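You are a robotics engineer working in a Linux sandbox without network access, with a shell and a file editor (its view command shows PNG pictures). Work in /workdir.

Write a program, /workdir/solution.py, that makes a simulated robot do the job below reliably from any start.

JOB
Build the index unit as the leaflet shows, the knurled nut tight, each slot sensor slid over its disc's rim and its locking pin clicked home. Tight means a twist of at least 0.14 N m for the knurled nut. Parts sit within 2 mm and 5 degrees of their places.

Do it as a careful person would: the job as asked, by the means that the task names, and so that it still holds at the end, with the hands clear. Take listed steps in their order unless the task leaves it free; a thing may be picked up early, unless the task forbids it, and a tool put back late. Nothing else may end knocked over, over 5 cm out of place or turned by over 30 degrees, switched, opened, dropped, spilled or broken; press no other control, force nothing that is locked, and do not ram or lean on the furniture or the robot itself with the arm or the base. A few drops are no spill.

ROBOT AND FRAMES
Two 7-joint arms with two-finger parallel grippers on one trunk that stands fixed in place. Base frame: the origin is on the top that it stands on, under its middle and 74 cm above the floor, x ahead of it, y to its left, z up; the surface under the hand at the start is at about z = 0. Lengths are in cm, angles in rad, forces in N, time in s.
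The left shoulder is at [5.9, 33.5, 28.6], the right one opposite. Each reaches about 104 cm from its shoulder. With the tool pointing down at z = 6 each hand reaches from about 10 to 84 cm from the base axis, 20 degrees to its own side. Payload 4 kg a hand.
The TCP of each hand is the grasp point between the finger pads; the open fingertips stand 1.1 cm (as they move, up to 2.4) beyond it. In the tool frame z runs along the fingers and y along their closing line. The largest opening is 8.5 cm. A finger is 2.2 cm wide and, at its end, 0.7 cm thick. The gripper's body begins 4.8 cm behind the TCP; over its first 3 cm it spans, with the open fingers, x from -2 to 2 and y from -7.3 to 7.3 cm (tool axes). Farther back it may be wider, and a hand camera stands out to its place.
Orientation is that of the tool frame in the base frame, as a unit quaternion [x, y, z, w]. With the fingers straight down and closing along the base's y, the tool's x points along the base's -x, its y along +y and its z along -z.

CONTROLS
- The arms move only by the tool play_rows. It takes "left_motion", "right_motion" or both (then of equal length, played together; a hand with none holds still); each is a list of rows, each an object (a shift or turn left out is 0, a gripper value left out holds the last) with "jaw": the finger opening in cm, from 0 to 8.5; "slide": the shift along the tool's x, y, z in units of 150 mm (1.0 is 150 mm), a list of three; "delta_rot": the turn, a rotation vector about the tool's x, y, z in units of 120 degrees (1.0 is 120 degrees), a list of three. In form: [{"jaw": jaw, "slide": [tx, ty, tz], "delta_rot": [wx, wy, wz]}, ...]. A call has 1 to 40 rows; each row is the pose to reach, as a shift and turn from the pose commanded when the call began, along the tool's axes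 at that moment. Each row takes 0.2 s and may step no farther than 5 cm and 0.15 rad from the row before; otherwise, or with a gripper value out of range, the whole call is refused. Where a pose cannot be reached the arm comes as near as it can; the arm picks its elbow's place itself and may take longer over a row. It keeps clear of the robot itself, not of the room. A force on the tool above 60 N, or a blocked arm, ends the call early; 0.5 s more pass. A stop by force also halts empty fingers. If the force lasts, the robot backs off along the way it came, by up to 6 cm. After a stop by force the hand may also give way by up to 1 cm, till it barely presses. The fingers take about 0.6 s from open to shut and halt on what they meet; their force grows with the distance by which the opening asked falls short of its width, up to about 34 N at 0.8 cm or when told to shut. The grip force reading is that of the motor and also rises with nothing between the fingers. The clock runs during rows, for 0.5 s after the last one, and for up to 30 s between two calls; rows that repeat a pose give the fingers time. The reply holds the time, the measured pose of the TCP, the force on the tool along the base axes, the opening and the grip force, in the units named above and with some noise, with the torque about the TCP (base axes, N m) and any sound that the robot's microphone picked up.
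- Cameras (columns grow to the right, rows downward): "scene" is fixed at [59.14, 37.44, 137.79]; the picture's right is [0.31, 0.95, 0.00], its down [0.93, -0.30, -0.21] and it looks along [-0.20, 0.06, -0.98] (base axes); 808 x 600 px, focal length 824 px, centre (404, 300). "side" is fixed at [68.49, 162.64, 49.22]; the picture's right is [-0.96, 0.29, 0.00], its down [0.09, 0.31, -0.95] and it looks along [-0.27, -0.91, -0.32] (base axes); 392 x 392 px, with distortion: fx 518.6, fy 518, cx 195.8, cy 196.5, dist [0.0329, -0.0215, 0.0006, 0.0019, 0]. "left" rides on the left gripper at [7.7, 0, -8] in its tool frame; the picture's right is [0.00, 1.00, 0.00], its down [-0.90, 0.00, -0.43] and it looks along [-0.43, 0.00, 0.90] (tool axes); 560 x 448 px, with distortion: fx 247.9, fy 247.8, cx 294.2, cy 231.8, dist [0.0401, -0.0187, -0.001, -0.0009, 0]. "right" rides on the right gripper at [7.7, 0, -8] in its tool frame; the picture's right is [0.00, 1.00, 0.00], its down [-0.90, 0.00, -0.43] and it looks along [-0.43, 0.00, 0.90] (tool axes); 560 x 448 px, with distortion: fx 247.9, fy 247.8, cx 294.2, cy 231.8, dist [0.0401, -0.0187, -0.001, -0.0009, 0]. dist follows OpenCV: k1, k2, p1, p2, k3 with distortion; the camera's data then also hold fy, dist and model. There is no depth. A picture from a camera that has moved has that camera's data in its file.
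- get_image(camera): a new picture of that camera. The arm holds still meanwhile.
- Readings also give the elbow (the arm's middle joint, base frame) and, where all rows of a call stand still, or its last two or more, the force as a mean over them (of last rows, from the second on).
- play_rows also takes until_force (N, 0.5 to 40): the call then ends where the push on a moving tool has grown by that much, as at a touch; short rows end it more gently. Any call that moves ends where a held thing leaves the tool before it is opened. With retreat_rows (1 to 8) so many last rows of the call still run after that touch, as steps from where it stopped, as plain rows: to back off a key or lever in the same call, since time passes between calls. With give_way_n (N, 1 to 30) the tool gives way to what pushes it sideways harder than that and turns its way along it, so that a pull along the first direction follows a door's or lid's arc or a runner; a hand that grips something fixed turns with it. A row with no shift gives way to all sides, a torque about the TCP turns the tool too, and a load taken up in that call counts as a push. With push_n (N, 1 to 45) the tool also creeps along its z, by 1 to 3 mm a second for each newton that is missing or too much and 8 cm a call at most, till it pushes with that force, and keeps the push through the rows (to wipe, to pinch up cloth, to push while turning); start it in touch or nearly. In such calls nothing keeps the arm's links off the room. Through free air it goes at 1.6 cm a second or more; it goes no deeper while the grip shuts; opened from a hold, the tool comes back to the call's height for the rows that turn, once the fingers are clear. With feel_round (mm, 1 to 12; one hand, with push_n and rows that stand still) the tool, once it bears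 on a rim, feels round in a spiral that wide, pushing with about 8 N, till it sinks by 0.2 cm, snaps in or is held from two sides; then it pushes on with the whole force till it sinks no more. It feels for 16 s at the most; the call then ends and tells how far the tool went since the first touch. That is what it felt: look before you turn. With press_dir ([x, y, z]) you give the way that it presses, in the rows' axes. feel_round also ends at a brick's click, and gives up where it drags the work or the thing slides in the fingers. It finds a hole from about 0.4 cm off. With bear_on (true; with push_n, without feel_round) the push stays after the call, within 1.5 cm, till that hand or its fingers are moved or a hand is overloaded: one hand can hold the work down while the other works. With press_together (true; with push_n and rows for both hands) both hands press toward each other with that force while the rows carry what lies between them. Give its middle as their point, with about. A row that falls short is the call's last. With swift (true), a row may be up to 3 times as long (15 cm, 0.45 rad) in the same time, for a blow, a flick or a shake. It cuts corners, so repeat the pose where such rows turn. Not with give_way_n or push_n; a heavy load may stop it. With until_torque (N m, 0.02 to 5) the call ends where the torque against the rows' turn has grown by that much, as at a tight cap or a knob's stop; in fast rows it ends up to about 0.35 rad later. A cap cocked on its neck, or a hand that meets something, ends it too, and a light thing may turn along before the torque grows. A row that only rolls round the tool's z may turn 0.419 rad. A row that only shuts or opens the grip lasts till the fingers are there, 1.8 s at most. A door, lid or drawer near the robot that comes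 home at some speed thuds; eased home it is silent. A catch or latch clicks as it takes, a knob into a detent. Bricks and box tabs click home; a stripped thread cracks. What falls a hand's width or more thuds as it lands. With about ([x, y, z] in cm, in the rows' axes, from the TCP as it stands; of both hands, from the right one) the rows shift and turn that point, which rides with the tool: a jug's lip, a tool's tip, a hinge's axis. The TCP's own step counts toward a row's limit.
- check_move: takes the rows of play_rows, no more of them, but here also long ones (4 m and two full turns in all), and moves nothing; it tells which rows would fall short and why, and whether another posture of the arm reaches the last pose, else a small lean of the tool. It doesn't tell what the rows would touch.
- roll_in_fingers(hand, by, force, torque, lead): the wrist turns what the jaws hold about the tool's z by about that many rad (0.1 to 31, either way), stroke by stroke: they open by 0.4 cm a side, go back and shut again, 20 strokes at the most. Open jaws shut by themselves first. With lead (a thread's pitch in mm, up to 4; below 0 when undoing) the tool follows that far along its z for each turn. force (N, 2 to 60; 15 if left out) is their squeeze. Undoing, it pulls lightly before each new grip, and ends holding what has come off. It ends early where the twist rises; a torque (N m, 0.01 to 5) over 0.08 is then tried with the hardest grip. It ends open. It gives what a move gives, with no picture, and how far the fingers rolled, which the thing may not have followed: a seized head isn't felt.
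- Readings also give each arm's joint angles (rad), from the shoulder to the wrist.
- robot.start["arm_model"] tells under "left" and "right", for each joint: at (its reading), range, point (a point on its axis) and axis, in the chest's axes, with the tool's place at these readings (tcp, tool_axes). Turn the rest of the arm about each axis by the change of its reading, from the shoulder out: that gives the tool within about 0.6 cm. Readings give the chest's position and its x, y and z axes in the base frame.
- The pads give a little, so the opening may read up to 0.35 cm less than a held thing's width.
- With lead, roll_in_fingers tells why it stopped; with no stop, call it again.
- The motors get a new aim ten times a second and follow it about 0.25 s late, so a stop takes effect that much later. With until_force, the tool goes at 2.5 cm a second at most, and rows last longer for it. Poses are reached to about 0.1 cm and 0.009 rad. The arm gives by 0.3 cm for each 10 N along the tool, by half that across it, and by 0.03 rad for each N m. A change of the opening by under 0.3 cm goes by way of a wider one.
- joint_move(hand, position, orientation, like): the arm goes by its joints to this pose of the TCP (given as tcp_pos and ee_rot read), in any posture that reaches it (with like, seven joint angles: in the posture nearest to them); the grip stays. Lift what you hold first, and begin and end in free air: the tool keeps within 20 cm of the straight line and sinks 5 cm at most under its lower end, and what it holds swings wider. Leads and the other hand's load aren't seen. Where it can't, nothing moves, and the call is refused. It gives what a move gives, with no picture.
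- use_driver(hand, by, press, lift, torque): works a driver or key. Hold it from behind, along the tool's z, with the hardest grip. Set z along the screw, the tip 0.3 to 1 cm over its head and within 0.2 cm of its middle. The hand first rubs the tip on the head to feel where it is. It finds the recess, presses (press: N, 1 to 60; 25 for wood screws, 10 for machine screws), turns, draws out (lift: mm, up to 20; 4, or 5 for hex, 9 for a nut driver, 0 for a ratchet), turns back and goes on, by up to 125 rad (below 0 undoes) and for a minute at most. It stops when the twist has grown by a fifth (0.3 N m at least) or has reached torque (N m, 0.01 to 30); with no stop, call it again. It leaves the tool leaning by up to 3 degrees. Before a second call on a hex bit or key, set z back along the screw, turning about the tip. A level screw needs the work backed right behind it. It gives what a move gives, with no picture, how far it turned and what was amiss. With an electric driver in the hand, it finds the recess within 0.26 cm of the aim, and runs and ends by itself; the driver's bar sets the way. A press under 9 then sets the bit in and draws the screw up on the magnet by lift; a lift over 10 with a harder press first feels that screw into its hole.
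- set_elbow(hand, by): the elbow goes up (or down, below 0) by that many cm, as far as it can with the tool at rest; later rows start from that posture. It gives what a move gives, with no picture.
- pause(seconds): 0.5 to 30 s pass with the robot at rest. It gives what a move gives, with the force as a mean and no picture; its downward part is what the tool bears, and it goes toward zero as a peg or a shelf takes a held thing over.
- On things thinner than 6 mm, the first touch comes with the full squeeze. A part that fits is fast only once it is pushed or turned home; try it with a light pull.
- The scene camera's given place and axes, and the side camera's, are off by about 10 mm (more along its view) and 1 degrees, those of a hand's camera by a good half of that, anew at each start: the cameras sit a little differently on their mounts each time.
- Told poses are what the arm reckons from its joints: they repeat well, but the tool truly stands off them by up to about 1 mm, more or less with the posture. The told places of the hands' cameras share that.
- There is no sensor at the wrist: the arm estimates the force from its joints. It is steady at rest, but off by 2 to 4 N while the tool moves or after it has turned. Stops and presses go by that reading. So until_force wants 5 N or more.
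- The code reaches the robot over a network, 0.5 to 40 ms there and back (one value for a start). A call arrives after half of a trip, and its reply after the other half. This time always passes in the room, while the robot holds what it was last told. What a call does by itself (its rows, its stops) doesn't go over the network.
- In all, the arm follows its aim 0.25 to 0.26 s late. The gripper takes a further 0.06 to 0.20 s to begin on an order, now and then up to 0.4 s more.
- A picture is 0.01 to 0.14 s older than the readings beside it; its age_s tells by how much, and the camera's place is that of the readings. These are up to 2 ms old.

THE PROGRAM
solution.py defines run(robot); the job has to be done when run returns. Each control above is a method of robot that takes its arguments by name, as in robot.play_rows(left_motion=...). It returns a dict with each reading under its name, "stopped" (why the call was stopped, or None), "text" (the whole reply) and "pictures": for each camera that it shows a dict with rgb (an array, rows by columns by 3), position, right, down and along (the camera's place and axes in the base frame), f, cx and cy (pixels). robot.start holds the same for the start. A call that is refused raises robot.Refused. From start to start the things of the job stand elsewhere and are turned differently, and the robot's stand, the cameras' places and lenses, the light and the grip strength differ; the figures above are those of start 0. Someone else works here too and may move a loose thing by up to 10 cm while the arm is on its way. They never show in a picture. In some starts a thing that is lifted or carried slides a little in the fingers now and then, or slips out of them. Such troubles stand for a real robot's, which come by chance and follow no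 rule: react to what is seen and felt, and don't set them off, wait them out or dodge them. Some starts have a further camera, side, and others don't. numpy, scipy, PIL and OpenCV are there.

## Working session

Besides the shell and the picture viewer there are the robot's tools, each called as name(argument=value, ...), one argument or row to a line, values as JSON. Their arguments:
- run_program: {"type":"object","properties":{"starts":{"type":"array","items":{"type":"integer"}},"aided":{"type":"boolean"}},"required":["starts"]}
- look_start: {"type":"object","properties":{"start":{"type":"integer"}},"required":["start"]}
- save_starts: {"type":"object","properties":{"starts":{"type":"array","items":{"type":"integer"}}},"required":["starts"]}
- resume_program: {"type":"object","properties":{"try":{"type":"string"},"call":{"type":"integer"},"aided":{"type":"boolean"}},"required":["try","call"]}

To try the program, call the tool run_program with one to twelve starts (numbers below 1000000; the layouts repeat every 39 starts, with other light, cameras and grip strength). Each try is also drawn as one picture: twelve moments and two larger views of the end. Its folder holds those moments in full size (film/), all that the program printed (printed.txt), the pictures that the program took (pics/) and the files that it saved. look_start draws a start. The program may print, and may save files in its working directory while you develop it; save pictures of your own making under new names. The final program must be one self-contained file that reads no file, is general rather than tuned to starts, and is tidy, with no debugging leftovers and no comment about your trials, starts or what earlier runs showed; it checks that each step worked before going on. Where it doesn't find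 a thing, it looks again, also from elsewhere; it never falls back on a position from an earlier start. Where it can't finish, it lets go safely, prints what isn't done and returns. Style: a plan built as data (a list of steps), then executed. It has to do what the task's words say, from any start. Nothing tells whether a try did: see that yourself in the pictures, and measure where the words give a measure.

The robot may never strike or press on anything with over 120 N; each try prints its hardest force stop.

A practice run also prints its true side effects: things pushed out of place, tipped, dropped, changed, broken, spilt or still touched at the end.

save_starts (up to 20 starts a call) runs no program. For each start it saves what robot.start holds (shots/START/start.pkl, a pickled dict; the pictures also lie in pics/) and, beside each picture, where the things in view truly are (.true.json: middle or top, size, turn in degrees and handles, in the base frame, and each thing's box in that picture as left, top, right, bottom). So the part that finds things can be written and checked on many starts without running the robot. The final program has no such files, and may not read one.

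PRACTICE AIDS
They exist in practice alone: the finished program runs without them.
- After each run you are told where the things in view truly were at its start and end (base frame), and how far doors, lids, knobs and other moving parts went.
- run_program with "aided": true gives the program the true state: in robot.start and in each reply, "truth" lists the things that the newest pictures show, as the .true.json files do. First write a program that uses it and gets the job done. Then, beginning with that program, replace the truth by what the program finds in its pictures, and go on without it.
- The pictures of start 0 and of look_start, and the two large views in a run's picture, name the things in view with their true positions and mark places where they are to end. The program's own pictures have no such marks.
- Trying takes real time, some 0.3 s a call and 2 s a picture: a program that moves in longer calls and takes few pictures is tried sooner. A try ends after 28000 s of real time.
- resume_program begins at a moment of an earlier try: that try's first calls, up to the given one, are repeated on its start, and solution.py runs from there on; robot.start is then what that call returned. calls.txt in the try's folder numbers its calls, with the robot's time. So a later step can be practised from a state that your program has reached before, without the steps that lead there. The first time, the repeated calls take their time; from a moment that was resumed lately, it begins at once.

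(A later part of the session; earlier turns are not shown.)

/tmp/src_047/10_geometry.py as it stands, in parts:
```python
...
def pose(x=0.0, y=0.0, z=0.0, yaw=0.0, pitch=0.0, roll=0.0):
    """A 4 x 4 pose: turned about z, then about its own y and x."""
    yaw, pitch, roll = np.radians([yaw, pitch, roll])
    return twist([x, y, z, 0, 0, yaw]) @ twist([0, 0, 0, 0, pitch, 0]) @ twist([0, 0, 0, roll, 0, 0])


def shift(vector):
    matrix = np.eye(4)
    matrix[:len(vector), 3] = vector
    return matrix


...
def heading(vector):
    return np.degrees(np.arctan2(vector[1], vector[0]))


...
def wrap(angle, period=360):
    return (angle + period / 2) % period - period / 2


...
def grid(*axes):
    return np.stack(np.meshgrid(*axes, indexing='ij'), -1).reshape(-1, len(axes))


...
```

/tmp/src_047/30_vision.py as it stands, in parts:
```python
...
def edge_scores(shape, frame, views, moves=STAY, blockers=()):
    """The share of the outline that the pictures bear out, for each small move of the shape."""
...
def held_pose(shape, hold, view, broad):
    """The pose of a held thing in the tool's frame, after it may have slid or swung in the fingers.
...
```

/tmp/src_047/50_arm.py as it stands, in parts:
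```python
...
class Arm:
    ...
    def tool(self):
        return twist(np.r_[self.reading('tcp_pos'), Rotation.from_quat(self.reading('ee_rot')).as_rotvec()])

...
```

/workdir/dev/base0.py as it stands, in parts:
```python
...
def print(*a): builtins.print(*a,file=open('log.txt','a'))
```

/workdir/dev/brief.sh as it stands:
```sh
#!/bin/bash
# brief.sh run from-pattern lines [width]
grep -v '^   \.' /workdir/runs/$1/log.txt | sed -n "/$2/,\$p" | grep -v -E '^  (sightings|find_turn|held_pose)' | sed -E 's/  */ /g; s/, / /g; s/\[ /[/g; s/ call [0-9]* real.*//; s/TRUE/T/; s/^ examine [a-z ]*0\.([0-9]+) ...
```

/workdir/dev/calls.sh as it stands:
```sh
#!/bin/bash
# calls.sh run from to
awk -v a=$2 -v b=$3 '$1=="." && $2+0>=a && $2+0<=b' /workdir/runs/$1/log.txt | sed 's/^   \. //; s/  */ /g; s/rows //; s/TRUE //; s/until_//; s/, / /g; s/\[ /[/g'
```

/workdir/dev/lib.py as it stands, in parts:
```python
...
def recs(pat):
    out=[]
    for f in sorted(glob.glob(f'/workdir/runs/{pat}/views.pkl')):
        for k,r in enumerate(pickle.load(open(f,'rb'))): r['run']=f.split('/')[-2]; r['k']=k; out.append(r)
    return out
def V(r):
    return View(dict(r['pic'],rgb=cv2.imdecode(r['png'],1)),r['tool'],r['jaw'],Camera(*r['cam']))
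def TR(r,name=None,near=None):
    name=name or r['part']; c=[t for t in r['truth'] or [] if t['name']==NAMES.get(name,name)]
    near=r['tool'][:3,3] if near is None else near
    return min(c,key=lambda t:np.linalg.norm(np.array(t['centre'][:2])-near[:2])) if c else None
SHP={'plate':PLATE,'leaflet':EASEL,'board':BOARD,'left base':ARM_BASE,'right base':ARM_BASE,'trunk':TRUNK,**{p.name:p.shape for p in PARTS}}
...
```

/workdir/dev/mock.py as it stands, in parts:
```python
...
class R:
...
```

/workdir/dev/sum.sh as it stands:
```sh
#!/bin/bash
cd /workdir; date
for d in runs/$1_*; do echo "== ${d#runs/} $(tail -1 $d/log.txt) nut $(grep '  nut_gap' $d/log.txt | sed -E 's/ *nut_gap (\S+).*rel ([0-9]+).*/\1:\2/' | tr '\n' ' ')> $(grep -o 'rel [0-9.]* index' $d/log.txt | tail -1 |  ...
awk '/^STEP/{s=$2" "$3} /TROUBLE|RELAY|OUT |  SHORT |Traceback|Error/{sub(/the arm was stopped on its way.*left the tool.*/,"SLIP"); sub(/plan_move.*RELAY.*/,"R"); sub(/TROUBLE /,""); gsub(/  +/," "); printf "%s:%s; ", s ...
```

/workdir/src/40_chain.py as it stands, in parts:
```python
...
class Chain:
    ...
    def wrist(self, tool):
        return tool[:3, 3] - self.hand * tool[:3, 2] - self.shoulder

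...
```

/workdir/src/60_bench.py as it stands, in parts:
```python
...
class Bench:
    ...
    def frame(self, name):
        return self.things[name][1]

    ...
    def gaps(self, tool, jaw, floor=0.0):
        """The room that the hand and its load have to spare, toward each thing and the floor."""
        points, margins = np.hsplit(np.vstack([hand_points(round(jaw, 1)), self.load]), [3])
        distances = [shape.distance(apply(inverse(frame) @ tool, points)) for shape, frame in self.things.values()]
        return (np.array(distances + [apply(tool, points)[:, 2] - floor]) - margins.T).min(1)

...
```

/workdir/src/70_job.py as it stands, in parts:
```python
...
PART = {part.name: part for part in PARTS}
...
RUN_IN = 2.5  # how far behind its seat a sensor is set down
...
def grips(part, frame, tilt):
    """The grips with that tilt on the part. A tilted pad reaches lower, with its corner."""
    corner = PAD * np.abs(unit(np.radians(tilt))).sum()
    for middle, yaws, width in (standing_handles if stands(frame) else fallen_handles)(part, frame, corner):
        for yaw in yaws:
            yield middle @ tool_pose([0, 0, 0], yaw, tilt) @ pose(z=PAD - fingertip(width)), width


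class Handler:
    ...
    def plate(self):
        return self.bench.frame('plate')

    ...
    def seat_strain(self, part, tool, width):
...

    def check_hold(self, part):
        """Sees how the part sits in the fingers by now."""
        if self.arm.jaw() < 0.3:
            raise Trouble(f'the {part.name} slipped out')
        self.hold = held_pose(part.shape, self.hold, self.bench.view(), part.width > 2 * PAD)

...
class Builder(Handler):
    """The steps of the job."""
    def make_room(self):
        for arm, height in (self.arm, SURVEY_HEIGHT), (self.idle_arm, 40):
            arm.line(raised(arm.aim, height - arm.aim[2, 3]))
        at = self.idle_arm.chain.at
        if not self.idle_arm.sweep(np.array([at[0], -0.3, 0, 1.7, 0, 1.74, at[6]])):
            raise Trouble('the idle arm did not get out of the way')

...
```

run_program(
  starts=[56,49,50,55,57,58,59,61],
  aided=true,
)

```text
start 56: the program ran to its end; ended at 1588 s after 663 calls; force stops 0; side effects: none; picture: runs/051_start56/film.png
truly, at the start (base frame, cm): ball bearing middle [27.2, 47.3, 0.8], turned -104.0 degrees; index shaft middle [2.7, 24.9, 4.1], turned -15.0 degrees; timing pulley middle [20.0, 32.8, 0.9], turned -4.0 degrees; slotted disc middle [32.4, 57.5, 0.6], turned 105.0 degrees; spacer ring middle [24.3, 37.5, 0.5], turned 105.0 degrees; home disc middle [46.0, 36.9, 0.6], turned -119.0 degrees; short slot sensor middle [3.4, 10.1, 2.8], turned 87.0 degrees; tall slot sensor middle [7.1, 18.6, 3.9], turned 139.0 degrees; knurled nut middle [37.4, 51.8, 0.7], turned 25.0 degrees; locking pin middle [26.3, 34.1, 1.8], turned -126.0 degrees; locking pin middle [24.8, 13.2, 1.8], turned -126.0 degrees; index unit leaflet middle [43.3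, 6.0, 13.3], turned -141.0 degrees; shaft board middle [18.0, 8.1, 1.1], turned -135.0 degrees
truly, at the end (base frame, cm): ball bearing middle [29.0, 26.2, 2.5], turned -154.0 degrees; index shaft middle [29.0, 26.1, 5.9], turned -134.0 degrees; timing pulley middle [28.9, 26.1, 5.0], turned -130.0 degrees; slotted disc middle [28.9, 26.1, 6.5], turned -137.0 degrees; spacer ring middle [29.0, 26.1, 7.5], turned -114.0 degrees; home disc middle [29.0, 26.1, 8.6], turned -133.0 degrees; short slot sensor middle [30.9, 43.9, 2.1], turned 15.0 degrees; tall slot sensor middle [7.1, 18.6, 3.9], turned 139.0 degrees; knurled nut middle [29.0, 26.1, 9.9], turned -121.0 degrees; locking pin middle [26.3, 34.1, 1.8], turned -126.0 degrees; locking pin middle [24.8, 13.2, 1.8], turned -126.0 degrees; shaft board middle [18.0, 8.1, 1.1], turned -135.0 degrees; index unit leaflet middle [43.3, 6.0, 13.3], turned -141.0 degrees
Stopped, since the fingers missed the short sensor. Not done: slide the short sensor in; slide the tall sensor in; pin the short sensor; pin the tall sensor; check the notch; check the unit; take the hand away

start 49: the program ran to its end; ended at 1112 s after 573 calls; force stops 0; side effects: none; picture: runs/051_start49/film.png
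truly, at the start (base frame, cm): ball bearing middle [65.7, 39.0, 0.8], turned 23.0 degrees; index shaft middle [35.4, 18.3, 4.1], turned 20.0 degrees; timing pulley middle [35.8, 53.6, 0.9], turned 133.0 degrees; slotted disc middle [37.5, 62.9, 0.6], turned -87.0 degrees; spacer ring middle [53.5, 40.4, 0.5], turned 169.0 degrees; home disc middle [44.2, 49.1, 0.6], turned 90.0 degrees; short slot sensor middle [30.1, 44.3, 2.8], turned 105.0 degrees; tall slot sensor middle [40.6, 30.1, 3.9], turned -15.0 degrees; knurled nut middle [31.4, 36.0, 0.7], turned -24.0 degrees; locking pin middle [13.1, 12.6, 1.8], turned 98.0 degrees; locking pin middle [39.6, 23.2, 1.8], turned -105.0 degrees; index unit leaflet middle [50.4, 12.2, 13.3], turned -131.0 degrees; shaft board middle [25.1, 15.2, 1.1], turned -135.0 degrees
truly, at the end (base frame, cm): ball bearing middle [36.0, 33.2, 2.5], turned -54.0 degrees; index shaft middle [36.0, 33.2, 5.9], turned -134.0 degrees; timing pulley middle [36.0, 33.3, 5.0], turned -133.0 degrees; slotted disc middle [36.0, 33.2, 6.5], turned -134.0 degrees; spacer ring middle [36.0, 33.3, 7.5], turned 1.0 degrees; home disc middle [36.0, 33.3, 8.6], turned -134.0 degrees; short slot sensor middle [32.7, 29.9, 4.0], turned -134.0 degrees; tall slot sensor middle [39.4, 36.6, 5.1], turned 45.0 degrees; knurled nut middle [36.0, 33.2, 9.9], turned -162.0 degrees; locking pin middle [31.8, 28.9, 2.2], turned 139.0 degrees; locking pin middle [40.4, 37.5, 2.2], turned -75.0 degrees; index unit leaflet middle [50.4, 12.2, 13.3], turned -131.0 degrees; shaft board middle [25.1, 15.2, 1.1], turned -135.0 degrees
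The index unit is built.

start 50: the program ran to its end; ended at 1502 s after 701 calls; force stops 0; side effects: none; picture: runs/051_start50/film.png
truly, at the start (base frame, cm): ball bearing middle [37.2, 50.4, 0.8], turned 150.0 degrees; index shaft middle [27.9, 36.8, 4.1], turned -126.0 degrees; timing pulley middle [19.8, 42.3, 0.9], turned -49.0 degrees; slotted disc middle [54.0, 40.8, 0.6], turned 97.0 degrees; spacer ring middle [35.0, 43.8, 0.5], turned 40.0 degrees; home disc middle [52.6, 53.6, 0.6], turned -1.0 degrees; short slot sensor middle [47.3, 30.0, 2.8], turned -167.0 degrees; tall slot sensor middle [14.5, 22.4, 3.9], turned 118.0 degrees; knurled nut middle [30.7, 61.8, 0.7], turned -56.0 degrees; locking pin middle [33.1, 15.2, 1.8], turned 114.0 degrees; locking pin middle [28.8, 46.9, 1.8], turned 123.0 degrees; index unit leaflet middle [56.1, 17.6, 13.3], turned -139.0 degrees; shaft board middle [32.2, 22.3, 1.1], turned -135.0 degrees
truly, at the end (base frame, cm): ball bearing middle [43.1, 40.3, 2.5], turned 124.0 degrees; index shaft middle [43.2, 40.3, 5.9], turned -136.0 degrees; timing pulley middle [43.1, 40.3, 5.0], turned -135.0 degrees; slotted disc middle [43.2, 40.3, 6.5], turned -140.0 degrees; spacer ring middle [43.2, 40.3, 7.5], turned 0.0 degrees; home disc middle [43.1, 40.3, 8.6], turned -136.0 degrees; short slot sensor middle [39.8, 37.0, 4.0], turned -135.0 degrees; tall slot sensor middle [46.5, 43.7, 5.1], turned 45.0 degrees; knurled nut middle [43.2, 40.3, 9.9], turned 10.0 degrees; locking pin middle [47.4, 44.6, 2.2], turned 39.0 degrees; locking pin middle [38.8, 36.0, 2.2], turned 92.0 degrees; index unit leaflet middle [56.1, 17.6, 13.3], turned -139.0 degrees; shaft board middle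 [32.2, 22.3, 1.1], turned -135.0 degrees
The index unit is built.

start 55: the program ran to its end; ended at 1207 s after 589 calls; force stops 0; side effects: none; picture: runs/051_start55/film.png
truly, at the start (base frame, cm): ball bearing middle [51.5, 60.1, 0.8], turned 138.0 degrees; index shaft middle [28.4, 58.1, 4.1], turned -152.0 degrees; timing pulley middle [41.8, 56.0, 0.9], turned 93.0 degrees; slotted disc middle [64.6, 58.1, 0.6], turned -106.0 degrees; spacer ring middle [32.6, 41.8, 0.5], turned -152.0 degrees; home disc middle [39.0, 45.4, 0.6], turned 168.0 degrees; short slot sensor middle [19.7, 24.8, 2.8], turned 102.0 degrees; tall slot sensor middle [43.0, 33.5, 3.9], turned 48.0 degrees; knurled nut middle [56.7, 69.4, 0.7], turned 158.0 degrees; locking pin middle [25.3, 54.2, 1.8], turned -120.0 degrees; locking pin middle [26.9, 30.3, 1.8], turned 105.0 degrees; index unit leaflet middle [58.6, 26.4, 13.3], turned -139.0 degrees; shaft board middle [35.7, 25.8, 1.1], turned -135.0 degrees
truly, at the end (base frame, cm): ball bearing middle [46.6, 43.9, 2.5], turned 101.0 degrees; index shaft middle [46.6, 43.8, 5.9], turned -133.0 degrees; timing pulley middle [46.6, 43.8, 5.0], turned -135.0 degrees; slotted disc middle [46.6, 43.9, 6.5], turned -136.0 degrees; spacer ring middle [46.6, 43.9, 7.5], turned -73.0 degrees; home disc middle [46.6, 43.8, 8.6], turned -135.0 degrees; short slot sensor middle [43.3, 40.5, 4.0], turned -135.0 degrees; tall slot sensor middle [50.0, 47.2, 5.1], turned 45.0 degrees; knurled nut middle [46.6, 43.8, 9.9], turned -17.0 degrees; locking pin middle [51.0, 48.2, 2.2], turned -120.0 degrees; locking pin middle [42.3, 39.5, 2.2], turned -30.0 degrees; index unit leaflet middle [58.6, 26.4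, 13.3], turned -139.0 degrees; shaft board middle [35.7, 25.8, 1.1], turned -135.0 degrees
The index unit is built.

start 57: the program ran to its end; ended at 1105 s after 564 calls; force stops 0; side effects: none; picture: runs/051_start57/film.png
truly, at the start (base frame, cm): ball bearing middle [46.8, 66.9, 0.8], turned 142.0 degrees; index shaft middle [21.6, 33.3, 4.1], turned -173.0 degrees; timing pulley middle [26.2, 44.6, 0.9], turned -26.0 degrees; slotted disc middle [36.6, 63.5, 0.6], turned -76.0 degrees; spacer ring middle [38.5, 53.7, 0.5], turned 180.0 degrees; home disc middle [54.1, 54.0, 0.6], turned 13.0 degrees; short slot sensor middle [19.4, 41.6, 2.8], turned 140.0 degrees; tall slot sensor middle [31.0, 52.3, 3.9], turned 172.0 degrees; knurled nut middle [45.1, 60.4, 0.7], turned 56.0 degrees; locking pin middle [35.5, 45.6, 1.8], turned 108.0 degrees; locking pin middle [47.4, 33.2, 1.8], turned -90.0 degrees; shaft board middle [32.2, 22.3, 1.1], turned -135.0 degrees; index unit leaflet middle [57.0, 23.6, 13.3], turned -131.0 degrees
truly, at the end (base frame, cm): ball bearing middle [43.2, 40.3, 2.5], turned 105.0 degrees; index shaft middle [43.2, 40.3, 5.9], turned -135.0 degrees; timing pulley middle [43.1, 40.3, 5.0], turned -135.0 degrees; slotted disc middle [43.1, 40.3, 6.5], turned -135.0 degrees; spacer ring middle [43.2, 40.3, 7.5], turned -170.0 degrees; home disc middle [43.2, 40.3, 8.6], turned -135.0 degrees; short slot sensor middle [39.8, 37.0, 4.0], turned -135.0 degrees; tall slot sensor middle [46.5, 43.7, 5.1], turned 46.0 degrees; knurled nut middle [43.2, 40.3, 9.9], turned 170.0 degrees; locking pin middle [38.8, 36.0, 2.2], turned 138.0 degrees; locking pin middle [47.5, 44.6, 2.2], turned 60.0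 degrees; index unit leaflet middle [57.0, 23.6, 13.3], turned -131.0 degrees; shaft board middle [32.2, 22.3, 1.1], turned -135.0 degrees
The index unit is built.

start 58: the program ran to its end; ended at 1363 s after 623 calls; force stops 0; side effects: none; picture: runs/051_start58/film.png
truly, at the start (base frame, cm): ball bearing middle [21.8, 39.6, 0.8], turned 16.0 degrees; index shaft middle [32.4, 13.2, 4.1], turned 24.0 degrees; timing pulley middle [30.2, 43.2, 0.9], turned -114.0 degrees; slotted disc middle [24.9, 54.6, 0.6], turned -134.0 degrees; spacer ring middle [42.4, 60.2, 0.5], turned 28.0 degrees; home disc middle [32.6, 61.3, 0.6], turned -133.0 degrees; short slot sensor middle [24.3, 24.8, 2.8], turned -60.0 degrees; tall slot sensor middle [13.4, 19.6, 3.9], turned -26.0 degrees; knurled nut middle [50.8, 33.0, 0.7], turned -65.0 degrees; locking pin middle [36.5, 19.8, 1.8], turned -16.0 degrees; locking pin middle [40.0, 26.6, 1.8], turned -46.0 degrees; index unit leaflet middle [55.1, 15.7, 13.3], turned -131.0 degrees; shaft board middle [25.1, 15.2, 1.1], turned -135.0 degrees
truly, at the end (base frame, cm): ball bearing middle [36.0, 33.3, 2.5], turned -42.0 degrees; index shaft middle [36.0, 33.3, 5.9], turned -137.0 degrees; timing pulley middle [36.0, 33.3, 5.0], turned -132.0 degrees; slotted disc middle [36.0, 33.3, 6.5], turned -137.0 degrees; spacer ring middle [36.0, 33.3, 7.5], turned -177.0 degrees; home disc middle [36.0, 33.3, 8.6], turned -137.0 degrees; short slot sensor middle [32.7, 29.9, 4.0], turned -135.0 degrees; tall slot sensor middle [39.4, 36.6, 5.1], turned 46.0 degrees; knurled nut middle [36.0, 33.3, 9.9], turned -121.0 degrees; locking pin middle [40.4, 37.6, 2.2], turned 13.0 degrees; locking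 pin middle [31.7, 28.9, 2.2], turned 44.0 degrees; index unit leaflet middle [55.1, 15.7, 13.3], turned -131.0 degrees; shaft board middle [25.1, 15.2, 1.1], turned -135.0 degrees
The index unit is built.

start 59: the program ran to its end; ended at 1073 s after 548 calls; force stops 0; side effects: none; picture: runs/051_start59/film.png
truly, at the start (base frame, cm): ball bearing middle [52.0, 73.5, 0.8], turned 21.0 degrees; index shaft middle [50.2, 36.4, 4.1], turned -170.0 degrees; timing pulley middle [42.3, 56.8, 0.9], turned -104.0 degrees; slotted disc middle [38.7, 63.5, 0.6], turned -40.0 degrees; spacer ring middle [64.3, 53.6, 0.5], turned -15.0 degrees; home disc middle [56.8, 63.9, 0.6], turned -75.0 degrees; short slot sensor middle [21.9, 44.1, 2.8], turned 3.0 degrees; tall slot sensor middle [34.7, 35.2, 3.9], turned 63.0 degrees; knurled nut middle [43.0, 68.6, 0.7], turned 167.0 degrees; locking pin middle [60.7, 49.3, 1.8], turned 61.0 degrees; locking pin middle [57.7, 46.1, 1.8], turned 21.0 degrees; shaft board middle [39.2, 29.3, 1.1], turned -135.0 degrees; index unit leaflet middle [68.5, 29.1, 13.3], turned -123.0 degrees
truly, at the end (base frame, cm): ball bearing middle [50.2, 47.4, 2.5], turned -10.0 degrees; index shaft middle [50.2, 47.3, 5.9], turned -135.0 degrees; timing pulley middle [50.2, 47.3, 5.0], turned -138.0 degrees; slotted disc middle [50.2, 47.3, 6.5], turned -137.0 degrees; spacer ring middle [50.2, 47.3, 7.5], turned 33.0 degrees; home disc middle [50.2, 47.3, 8.6], turned -135.0 degrees; short slot sensor middle [46.9, 44.0, 4.0], turned -135.0 degrees; tall slot sensor middle [53.5, 50.7, 5.1], turned 44.0 degrees; knurled nut middle [50.2, 47.3, 9.9], turned -43.0 degrees; locking pin middle [54.5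, 51.7, 2.2], turned 91.0 degrees; locking pin middle [45.9, 43.1, 2.2], turned 96.0 degrees; index unit leaflet middle [68.5, 29.1, 13.3], turned -123.0 degrees; shaft board middle [39.2, 29.3, 1.1], turned -135.0 degrees
The index unit is built.

start 61: the program ran to its end; ended at 1462 s after 676 calls; force stops 0; side effects: none; picture: runs/051_start61/film.png
truly, at the start (base frame, cm): ball bearing middle [44.5, 58.0, 0.8], turned 63.0 degrees; index shaft middle [15.4, 38.2, 4.1], turned 10.0 degrees; timing pulley middle [20.2, 45.8, 0.9], turned -175.0 degrees; slotted disc middle [44.9, 67.4, 0.6], turned 128.0 degrees; spacer ring middle [36.2, 45.1, 0.5], turned 83.0 degrees; home disc middle [55.2, 54.9, 0.6], turned 70.0 degrees; short slot sensor middle [30.2, 39.7, 2.8], turned 167.0 degrees; tall slot sensor middle [24.2, 31.0, 3.9], turned 106.0 degrees; knurled nut middle [28.3, 52.0, 0.7], turned 175.0 degrees; locking pin middle [26.8, 14.6, 1.8], turned -117.0 degrees; locking pin middle [38.3, 51.4, 1.8], turned -58.0 degrees; index unit leaflet middle [56.7, 19.7, 13.3], turned -140.0 degrees; shaft board middle [32.2, 22.3, 1.1], turned -135.0 degrees
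truly, at the end (base frame, cm): ball bearing middle [43.1, 40.3, 2.5], turned -2.0 degrees; index shaft middle [43.1, 40.3, 5.9], turned -133.0 degrees; timing pulley middle [43.2, 40.4, 5.0], turned -133.0 degrees; slotted disc middle [43.1, 40.3, 6.5], turned -134.0 degrees; spacer ring middle [43.1, 40.3, 7.5], turned -108.0 degrees; home disc middle [43.1, 40.3, 8.6], turned -135.0 degrees; short slot sensor middle [39.8, 37.0, 4.0], turned -135.0 degrees; tall slot sensor middle [46.5, 43.7, 5.1], turned 45.0 degrees; knurled nut middle [43.1, 40.3, 9.9], turned 166.0 degrees; locking pin middle [47.4, 44.6, 2.2], turned -117.0 degrees; locking pin middle [38.8, 36.0, 2.2], turned -43.0 degrees; index unit leaflet middle [56.7, 19.7, 13.3], turned -140.0 degrees; shaft board middle [32.2, 22.3, 1.1], turned -135.0 degrees
The index unit is built.
```

```bash
cd /workdir && dev/sum.sh 051 | cut -c1-700; dev/brief.sh 051_start56 'STEP fit short' 40 150
```

```text
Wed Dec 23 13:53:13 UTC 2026
== 051_start49 END 573 real 1990 nut 0.65:74 0.00:352 0.01:352 > 332.0
== 051_start50 END 701 real 2632 nut 0.69:248 0.04:167 0.02:166 > 146.0
fit home: SLIP; fit home: R; fit home: R; tighten_nut call: the nut did not drag the braked shaft along; 
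== 051_start55 END 589 real 2299 nut 0.68:221 0.01:139 0.02:139 > 116.0
fit short: R; 
== 051_start56 END 663 real 2664 nut 0.66:115 0.01:36 0.01:36 > 13.0
fit short: R; fit short: OUT the arm fell short of a pose; fit short: SHORT [('left hand out of reach, approached as far as the arm can', '; fit short: OUT the arm fell short of a pose; fit short: SHORT [('left hand out of reach, approached as far as the arm can', '; fit short: OUT the arm fell short of a pose; fit short: SHORT [('left hand out of reach, approached as far as the arm can', '; fit short: R; fit short: R; fit short: R; fit short: SLIP; fit short: R; fit short: R; fit short: R; fit short: R; fit short: SLIP; fit short: R; fit short: the fingers missed the short sensor; fit short: R; fit short: the fingers missed the short sensor; fit short: R; fit short: the fingers missed the s
== 051_start57 END 564 real 2081 nut 0.71:50 0.03:329 0.05:328 > 305.0
fit short: R; 
== 051_start58 END 623 real 2578 nut 0.69:117 0.03:37 0.02:36 > 16.0
fit slotted: SLIP; fit short: R; 
== 051_start59 END 548 real 2000 nut 0.66:196 0.02:114 0.01:114 > 92.0
== 051_start61 END 676 real 2821 nut 0.69:41 0.02:320 0.01:320 > 299.0
fit bearing: SLIP; fit slotted: SLIP; fit slotted: SLIP; fit slotted: SLIP; 
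STEP fit short sensor
 ex61 [3.3 9.0 0.0] y86 l0 (54s)
 =[3.3 9.0 0.0] y86 l0 T [3.4 10.1 2.8] y87 t0 z0.0 (54s)
 plan [3.3 8.9 6.6] y-94 t0 -> [30.9 40.9 6.6 ] y-165 t0 RELAY
 OUT the arm fell short of a pose
 SHORT [('left hand out of reach approached as far as the arm can' 'row 4 (row 4: joint 1 7 at its end (1 is at the shoulder); short by 0.7 cm and 0.0
 OUT the arm fell short of a pose
 SHORT [('left hand out of reach approached as far as the arm can' 'row 6 (row 6: joint 1 7 at its end (1 is at the shoulder); short by 2.0 cm and 0.0
 OUT the arm fell short of a pose
 SHORT [('left hand out of reach approached as far as the arm can' 'row 15 (row 15: joint 1 7 at its end (1 is at the shoulder); short by 2.0 cm and 0
 lower gap 0,05
 move False T [32.1 41.2 2.8] y15 t0 z0.0 (240s)
 ex71 [31.1 40.9 0.0] y14 l0 (23s)
 =[31.1 40.9 0.0] y14 l0 T [32.1 41.2 2.8] y15 t0 z0.0 (23s)
 plan [34.1 41.7 2.7] y-165 t0 -> [38.3 46.0 2.7] y-165 t0 RELAY
 lower gap -0,28
 move False T [35.8 45.4 2.8] y15 t0 z0.0 (62s)
 ex64 [34.8 45.1 0.0] y15 l0 (16s)
 =[34.8 45.1 0.0] y15 l0 T [35.8 45.4 2.8] y15 t0 z0.0 (16s)
 plan [35.6 45.3 5.8] y-165 t0 -> [31.7 41.6 5.8 ] y-135 t0 RELAY
 lower gap 0,07
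 move False T [31.8 41.8 2.8] y45 t0 z0.0 (54s)
 ex69 [31.1 41.0 0.0] y45 l0 (22s)
 =[31.1 41.0 0.0] y45 l0 T [31.8 41.8 2.8] y45 t0 z0.0 (22s)
 plan [33.3 43.2 2.8 ] y-135 t0 -> [38.3 46.0 2.7] y-165 t0 RELAY
 TROUBLE SLIP
STEP fit short sensor
 ex62 [33.3 40.8 0.0] y66 l0 (16s)
 =[33.3 40.8 0.0] y66 l0 T [33.7 41.8 2.8] y67 t0 z0.0 (16s)
 plan [34.5 43.7 2.7] y-113 t0 -> [38.3 46.0 2.7] y-165 t0 RELAY (12s)
 lower gap 0,12
 move False T [36.3 45.6 2.8] y15 t0 z0.0 (63s)
 ex69 [35.3 45.2 0.0] y15 l0 (17s)
 =[35.3 45.2 0.0] y15 l0 T [36.3 45.6 2.8] y15 t0 z0.0 (17s)
 plan [36.1 45.5 5.8] y-165 t0 -> [31.9 41.2 5.8 ] y-165 t0 RELAY (12s)
 lower gap 0,11
 move False T [32.1 41.3 2.8] y15 t0 z0.0 (62s)
 ex68 [31.1 41.0 0.0] y14 l0 (19s)
 =[31.1 41.0 0.0] y14 l0 T [32.1 41.3 2.8] y15 t0 z0.0 (19s)
 plan [34.0 41.8 2.7] y-165 t0 -> [38.3 46.0 2.7] y-165 t0 RELAY (12s)
```

```bash
cd /workdir && dev/brief.sh 051_start56 'STEP fit short' 75 130 | tail -n +41 | head -24; cat > dev/m6.py <<'E'
from mock import *
run=sys.argv[1]; st=int(run.split('start')[1])
r=[r for r in recs(run) if r['part']=='short sensor' and 'pick' in r['who']][int(sys.argv[2])]
b=Builder(R(st if st<39 else st%39)); Bn=b.bench; b.make_room(); Bn.things={k:(SHP[k],F) for k,F in r['things'].items()}
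for k in 'left base','plate','home disc','nut','slotted disc': print(k,Bn.frame(k)[:3,3].round(2),end='; ')
print(Bn.chain.shoulder)
p=PART['short sensor']; del Bn.things[p.name]
names=list(Bn.things)+['floor']; seat=b.plate()@p.seat
for tilt in range(0,47,1):
    o=[]
    for k,(T,w) in enumerate(grips(p,seat,tilt)):
        s=b.seat_strain(p,T,w)
        if np.isfinite(s):
            Bh=shift(RUN_IN*seat[:3,0])@T
            gp=np.minimum(Bn.gaps(T,3),Bn.gaps(Bh,2)); o.append(f'{k}:{s:.1f} {names[gp.argmin()][:6]}{gp.min():.2f} r{np.linalg.norm(Bn.chain.wrist(Bh)):.1f}')
    if o: print('T',tilt,*o,sep=' | ')
E
cd dev; python3 m6.py 051_start56 1; ls ../shots | tr '\n' ' '
```

```text
 lower gap 0,13
 move False T [36.2 45.5 2.8] y15 t0 z0.0 (66s)
 ex68 [35.2 45.2 0.0] y15 l0 (15s)
 =[35.2 45.2 0.0] y15 l0 T [36.2 45.5 2.8] y15 t0 z0.0 (15s)
 plan [35.7 45.3 5.8] y-165 t0 -> [31.6 41.1 5.8 ] y-165 t0 RELAY (11s)
 TROUBLE SLIP
STEP fit short sensor
 ex58 [33.4 44.6 0.4] y15 l75 (22s)
 =[33.4 44.6 0.4] y15 l75 T [31.1 44.0 2.1] y15 t74 z-1.1 (22s)
 plan [31.1 44.0 2.1] y-75 t0 -> [35.5 44.9 2.4] y-150 t0 RELAY (28s)
 TROUBLE the fingers missed the short sensor
STEP fit short sensor
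 ex62 [33.4 44.6 0.4] y15 l75 (36s)
 =[33.4 44.6 0.4] y15 l75 T [31.1 44.0 2.1] y15 t74 z-1.1 (36s)
 plan [31.1 43.9 2.1] y-74 t0 -> [35.5 44.9 2.4] y-149 t0 RELAY (24s)
 TROUBLE the fingers missed the short sensor
STEP fit short sensor
 ex69 [33.3 44.6 0.4] y15 l75 (24s)
 =[33.3 44.6 0.4] y15 l75 T [31.0 44.0 2.1] y15 t74 z-1.1 (24s)
 plan [31.0 43.9 2.1] y-75 t0 -> [35.5 44.9 2.4] y-150 t0 RELAY (30s)
 TROUBLE the fingers missed the short sensor
END 663 real 2664
left base [ 5.99 33.    0.  ]; plate [28.97 26.16  0.  ]; home disc [28.97 26.16  8.  ]; nut [28.97 26.16  9.15]; slotted disc [28.97 26.16  5.9 ]; [ 6.   32.99 28.58]
T | 13 | 0:5.7 home d0.07 r25.7
T | 14 | 0:6.0 home d0.03 r25.9 | 2:3.7 home d0.33 r25.8
T | 15 | 2:4.0 home d0.29 r26.0
T | 16 | 2:4.4 home d0.25 r26.2
T | 17 | 2:4.8 home d0.21 r26.5
T | 18 | 2:5.2 home d0.18 r26.7
T | 19 | 2:5.6 nut0.14 r26.9
T | 20 | 2:6.1 nut0.07 r27.2
T | 43 | 3:1.8 trunk0.34 r27.6
T | 44 | 1:3.5 trunk0.29 r27.6 | 3:2.9 trunk0.04 r27.8
T | 46 | 5:3.6 trunk0.20 r27.6
0 1 10 11 12 13 14 15 16 17 18 19 2 20 21 22 23 24 25 26 27 28 29 3 30 31 32 33 34 35 36 37 38 4 5 6 7 8 9 
```

```bash
cd /workdir && grep -B9 -m1 'fingers missed' runs/051_start56/log.txt | sed 's/  */ /g' | cut -c1-190; echo; dev/brief.sh 051_start50 'STEP tighten' 12 130; n=$(grep -m1 'STEP tighten' runs/051_start50/log.txt | awk '{print $4}'); dev/calls.sh 051_start50 $((n+10)) $((n+30)) | cut -c1-170
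```

```text
 plan_move [31.13 44.06 2.17] y-75 t0 -> [35.5 44.95 2.43] y-150 t0 RELAY (28s)
 . 622 1428.6 rows {'jaw': 7.96} [30.34 51.2 14.17] y81 t0 err [0.02 0.03 0.03] F [0.4, 1.8, 1.1] -0.1 w 8.04 TRUE [31.1, 44.0, 2.1] y15.0 t74 z-1.1 
 . 623 1440.2 swing [31.13 44.06 9.16] y-75 t0 err [0.01 0.04 0.04] F [-1.4, 1.4, 1.5] -0.12 w 8.04 TRUE [31.1, 44.0, 2.1] y15.0 t74 z-1.1 
 . view 123 call 624 pick
 . 625 1443.9 rows {'until_force': 10} [31.14 44.06 2.21] y-75 t0 err [0.02 0. 0. ] F [0.7, -0.4, -0.6] -0.09 w 8.04 TRUE [31.1, 44.0, 2.1] y15.0 t74 z-1.1 
 . 626 1445.5 rows {'jaw': 0.0} [31.14 44.06 2.21] y-75 t0 err [ 0.01 -0.01 0.05] F [0.7, -0.7, -0.6] -0.15 w 5.71 TRUE [31.1, 44.0, 2.6] y165.0 t91 z0.0 
 . 627 1446.3 rows [31.15 44.05 2.26] y-75 t0 err [-0. 0. 0.] F [0.7, -0.6, -0.8] -0.14 w 5.71 TRUE [31.1, 44.0, 2.6] y166.0 t91 z0.0 
 . 628 1447.2 rows {'jaw': 6.71} [31.15 44.05 2.26] y-75 t0 err [0.01 0. 0. ] F [0.9, -0.3, -1.0] -0.18 w 6.72 TRUE [31.2, 44.0, 2.1] y15.0 t74 z-1.1 
 . 629 1449.1 rows [31.15 44.05 9.16] y-75 t0 err [ 0.01 0.01 -0. ] F [0.8, 0.2, -1.4] -0.07 w 6.72 TRUE [31.1, 44.0, 2.1] y15.0 t74 z-1.1 
 TROUBLE the fingers missed the short sensor

STEP tighten_nut
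 notch_angle 126.8 T [43.2 40.4 8.6] y-8 t0 z8.0 (34s)
 TROUBLE the nut did not drag the braked shaft along
STEP tighten_nut
 notch_angle 36.7 T [43.2 40.3 8.6] y-99 t0 z8.0 (27s)
 notch_angle -120.5 T [43.2 40.3 8.6] y107 t0 z8.0 (27s)
STEP aim_notch 2 1
 notch_angle -119.5 T [43.2 40.3 8.6] y107 t0 z8.0 (32s)
 notch_angle 2.2 T [43.1 40.3 8.6] y-134 t0 z8.0 (30s)
 notch_angle 0.4 T [43.1 40.3 8.6] y-136 t0 z8.0 (27s)
STEP fit short sensor
 ex66 [48.6 29.8 0.0] y-166 l0 (11s)
471 1047.2 swing [43.16 40.31 17.37] y-25 t0 err [0.03 0.03 0.01] F [1.7 0.1 -1.4] -0.15 w 6.04 [43.2 40.4 9.9] y158.0 t0 z9.2 rel 166.0 index -8.0
473 1048.3 [43.16 40.31 15.47] y-25 t0 err [0.03 -0.02 0.06] F [0.4 0.1 -0.3] -0.05 w 6.04 [43.2 40.4 9.9] y158.0 t0 z9.2 rel 166.0 index -8.0
474 1049.0 [43.16 40.31 15.47] y-39 t0 err [0.05 0.03 0.08] F [-0.4 1.1 -1.0] -0.04 w 6.04 [43.2 40.4 9.9] y158.0 t0 z9.2 rel 166.0 index -8.0
476 1051.2 {'jaw': 1.2} [43.16 40.31 15.47] y-39 t0 err [0.04 0.03 0.07] F [-0.2 0.8 -2.5] -0.03 w 1.24 [43.2 40.4 9.9] y158.0 t0 z9.2 rel 166.0 index -8.0
477 1052.2 [43.16 40.31 13.27] y-39 t0 err [0. -0. 0.06] F [0.2 -0.6 -0.3] -0.07 w 1.24 [43.2 40.4 9.9] y158.0 t0 z9.2 rel 166.0 index -8.0
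478 1053.9 [43.16 40.31 11.97] y-39 t0 err [0.07 0.03 1.01] F [-3.1 -1.9 20.8] 0.0 w 1.28 [43.2 40.4 9.9] y158.0 t0 z9.1 rel 166.0 index -8.0
479 1055.7 [43.12 40.3 10.97] y-39 t0 err [0.16 0.03 2.01] F [-6.9 -1.7 42.1] -0.05 w 1.24 [43.3 40.4 9.8] y158.0 t1 z9.1 rel 166.0 index -8.0
480 1056.5 [43.06 40.29 10.83] y-39 t0 err [0.22 0.01 2.15] F [-7.6 -0.6 44.2] -0.06 w 1.24 [43.3 40.3 9.8] y158.0 t1 z9.1 rel 166.0 index -8.0
481 1058.1 [42.99 40.3 10.77] y-59 t0 err [0.27 -0.05 2.07] F [2.4 -0.3 -1.5] -0.1 w 2.57 stopped in row 4 (left hand): the held t [43.2 40.3 9.9] y141.0 t0 z9.2 rel 150.
482 1061.6 [43.26 40.25 16.94] y-58 t-0 err [0.01 0.01 0.1 ] F [0.3 -0.7 -2.2] -0.16 w 1.21 [43.2 40.3 9.9] y141.0 t0 z9.2 rel 150.0 index -9.0
483 1062.5 [43.27 40.26 14.37] y-58 t-0 err [0. -0.03 -0.04] F [0.8 -0.4 -1.5] 0.02 w 1.21 [43.2 40.3 9.9] y141.0 t0 z9.2 rel 150.0 index -9.0
484 1064.0 [43.27 40.26 14.37] y-124 t-0 err [0.01 0.05 -0.06] F [0.2 -0.3 -3.5] 0.1 w 1.21 [43.2 40.3 9.9] y141.0 t0 z9.2 rel 150.0 index -9.0
486 1066.7 {'jaw': 6.0} [43.16 40.31 14.37] y-124 t0 err [-0.04 -0. -0.02] F [0.1 -0.5 -1.9] -0.03 w 6.09 [43.2 40.3 9.9] y141.0 t0 z9.2 rel 150.0 index -9.0
487 1068.2 {'force': 10} [43.16 40.31 11.87] y-124 t0 err [-0.06 -0.01 -0.1 ] F [0.3 0.7 1.1] 0.05 w 6.04 [43.2 40.3 9.9] y141.0 t0 z9.2 rel 150.0 index -9.0
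488 1069.3 {'jaw': 0.0} [43.16 40.31 11.87] y-124 t0 err [-0.06 -0.02 -0.06] F [0.4 0.7 0.2] 0.04 w 2.6 [43.1 40.4 9.9] y141.0 t0 z9.2 rel 150.0 index -9.0
489 1070.1 [43.16 40.31 11.47] y-124 t0 err [-0.03 -0.03 0.34] F [-1.7 -0.1 9.3] 0.03 w 2.6 [43.2 40.4 9.9] y141.0 t0 z9.1 rel 150.0 index -9.0
490 1073.0 [43.16 40.31 11.44] y-214 t0 err [0. 0.05 0.37] F [-1.3 -0.2 6.9] 0.18 w 2.6 [43.2 40.3 9.9] y52.0 t1 z9.1 rel 151.0 index -99.0
491 1073.8 [43.16 40.31 11.84] y-214 t0 err [-0.02 0.01 -0.02] F [-0.6 0.5 -1.8] 0.1 w 2.6 [43.2 40.3 9.9] y52.0 t1 z9.1 rel 151.0 index -99.0
```

```bash
cd /workdir && for r in 50 56 58; do echo == $r; grep -E 'find_turn|  move True|STEP (tighten|aim|run_nut)' runs/051_start$r/log.txt | sed -n '2,16p' | sed -E 's/ +/ /g; s/TRUE \[[^]]*\]//; s/\([0-9]+s\)//' | tr '\n' ';'; echo; done
```

```text
== 50
 move True  y-112.0 t0 z1.8 ; find_turn err -0.2; find_turn err -1.0; find_turn err -1.0; move True  y-111.0 t0 z4.1 ; find_turn err 0.5; find_turn err 0.5; move True  y-115.0 t0 z5.9 ; move True  y24.0 t0 z7.0 ; find_turn err 0.3; find_turn err 0.3; find_turn err -0.2; find_turn err -0.2; move True  y-112.0 t0 z8.0 ; move True  y135.0 t0 z9.8 ;
== 56
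 move True  y96.0 t0 z1.8 ; find_turn err 3.2; find_turn err 1.3; find_turn err 0.3; move True  y105.0 t0 z4.1 ; find_turn err 0.9; find_turn err 0.9; move True  y98.0 t0 z5.9 ; move True  y119.0 t0 z7.0 ; find_turn err 0.1; find_turn err 0.1; move True  y99.0 t0 z8.0 ; move True  y-147.0 t0 z9.8 ;STEP run_nut_down call 197 real 935;STEP tighten_nut call 349 real 1523;
== 58
 move True  y37.0 t0 z1.8 ; find_turn err 1.5; find_turn err -1.4; find_turn err -1.4; move True  y44.0 t0 z4.1 ; find_turn err 0.2; find_turn err -0.8; find_turn err 1.2; find_turn err -0.1; find_turn err 0.4; find_turn err 0.4; move True  y38.0 t0 z5.9 ; move True  y-1.0 t0 z7.0 ; find_turn err -0.4; find_turn err -0.4;
```

```bash
cd /workdir && cat > dev/t34.py <<'E'
from lib import *
import collections
O=collections.defaultdict(list)
for d in sorted(glob.glob('/workdir/runs/0*/views.pkl')):
    run=d.split('/')[-2]
    if run[:3] not in('046','047','050','051'): continue
    R=recs(run); seen=set()
    for i,r in enumerate(R):
        if 'check_hold' in r['who'] and 'insert' in r['who'] and PART[r['part']].kind=='keyed' and r['part'] not in seen:
            seen.add(r['part']); p=PART[r['part']]; v=V(r); t=TR(r); F=v.tool@held_pose(p.shape,r['hold'],v,True)
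            if t['tilt']>20: continue
            ys=np.arange(-12,13); sc=[edge_scores(p.shape,F@pose(yaw=y),[v],grid(*[[-.04,0,.04]]*2,[0])).max() for y in ys]
            y=ys[gaussian_filter1d(sc,1.5).argmax()]; e=wrap(heading(F[:,0])-t['yaw'])
            t2=TR(R[i+1]); s2=TR(R[i+1],'shaft')
            O[p.name].append((e,e+y,wrap(t2['yaw']-t['yaw']),wrap(t2['yaw']-s2['yaw']) if s2 else 0))
for k in O:
    print(k); 
    for row in np.array(O[k]).T: print('  ',' '.join(f'{x:3.0f}' for x in row),' sd %.1f'%np.sqrt(np.mean(np.minimum(row**2,100))))
E
cd dev; python3 t34.py
```

```text
pulley
     0  -2  -2  -2  -1  -2   1   2  -2  -2  -1  -1  -1  -1  -2   1   1  -2  -1   1  -1  -1  -1   2  -6  -2  -5   1   0  sd 2.0
     3  -4  -3   0   3   3  -0  -6  -2   1   0  -5   3  -3  -3  -1  -1   3  -4  -1   3   0   1   3  -2  -5  -2  -3  -1  sd 2.8
     0  -1   0  -1   0   0   1   0   0   0   0   1   0   0   0  -1   0   1   0  -1   0   0   0   0   0  -1   1   0   0  sd 0.6
     0  -2   3   0   4   1   0  -1   1   0   2   1   0   0   1  -1   0   3  -1  -1 -180   1   0  -5   3   0   5  -3   2  sd 2.8
slotted disc
    -0  -1  -1  -0  -1  -0   0  -1   0  -1   0  -0   1   0   1   0  -1  -1  -5   1   2  -0   0   4  -0   1  -1  -0   0   0  sd 1.3
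    -0  -0  -1  -0  -1   1   0  -1   0  -1  -1  -0   1  -1   1   0  -1  -1  -1  -0   1   1  -1  -0  -0  -0  -1  -0  -1   0  sd 0.6
     0   0   0   0   0   0   0   1   1   0  -1   0   0   0   0   0   0   0   0   0   0   0   0   1   3  -1   0  -1   0   1  sd 0.7
     0  -2   1  -1   4  -1   0   2  -1   0   0   0  -2  -1  -1   0   1   1   3   0  -6  -1  -1  -4  -1  -4   0  -1  -2   3  sd 2.1
home disc
     1  -0   1   1   1  -0  -0   0  -1   0   0   1  -1  -1  -0   0  -0  -0  -1   0  -0  -1   0  -0  -1   0  -0  -0  -1   1  sd 0.6
     1   4   5  -6  -4   6  -0   1   4  -2  -4  -3  -0  -2   4  -5  -2  12   0   0   1   1   2  -1   2   2  -0  -1   1 -11  sd 3.9
     0   0  -1   0   0   1   0   0   0  -1   0   0   0   0   0   0   0   1  -1   0   0   0   0   0  -1   0   0   0   0   0  sd 0.4
    -1  -3  -1  -2   3   0   0   0  -1  -2   1  -1   0   0   0   0   1   1  -2   0  -4   0  -1  -1  -4  -3   0   0  -1   1  sd 1.7
```

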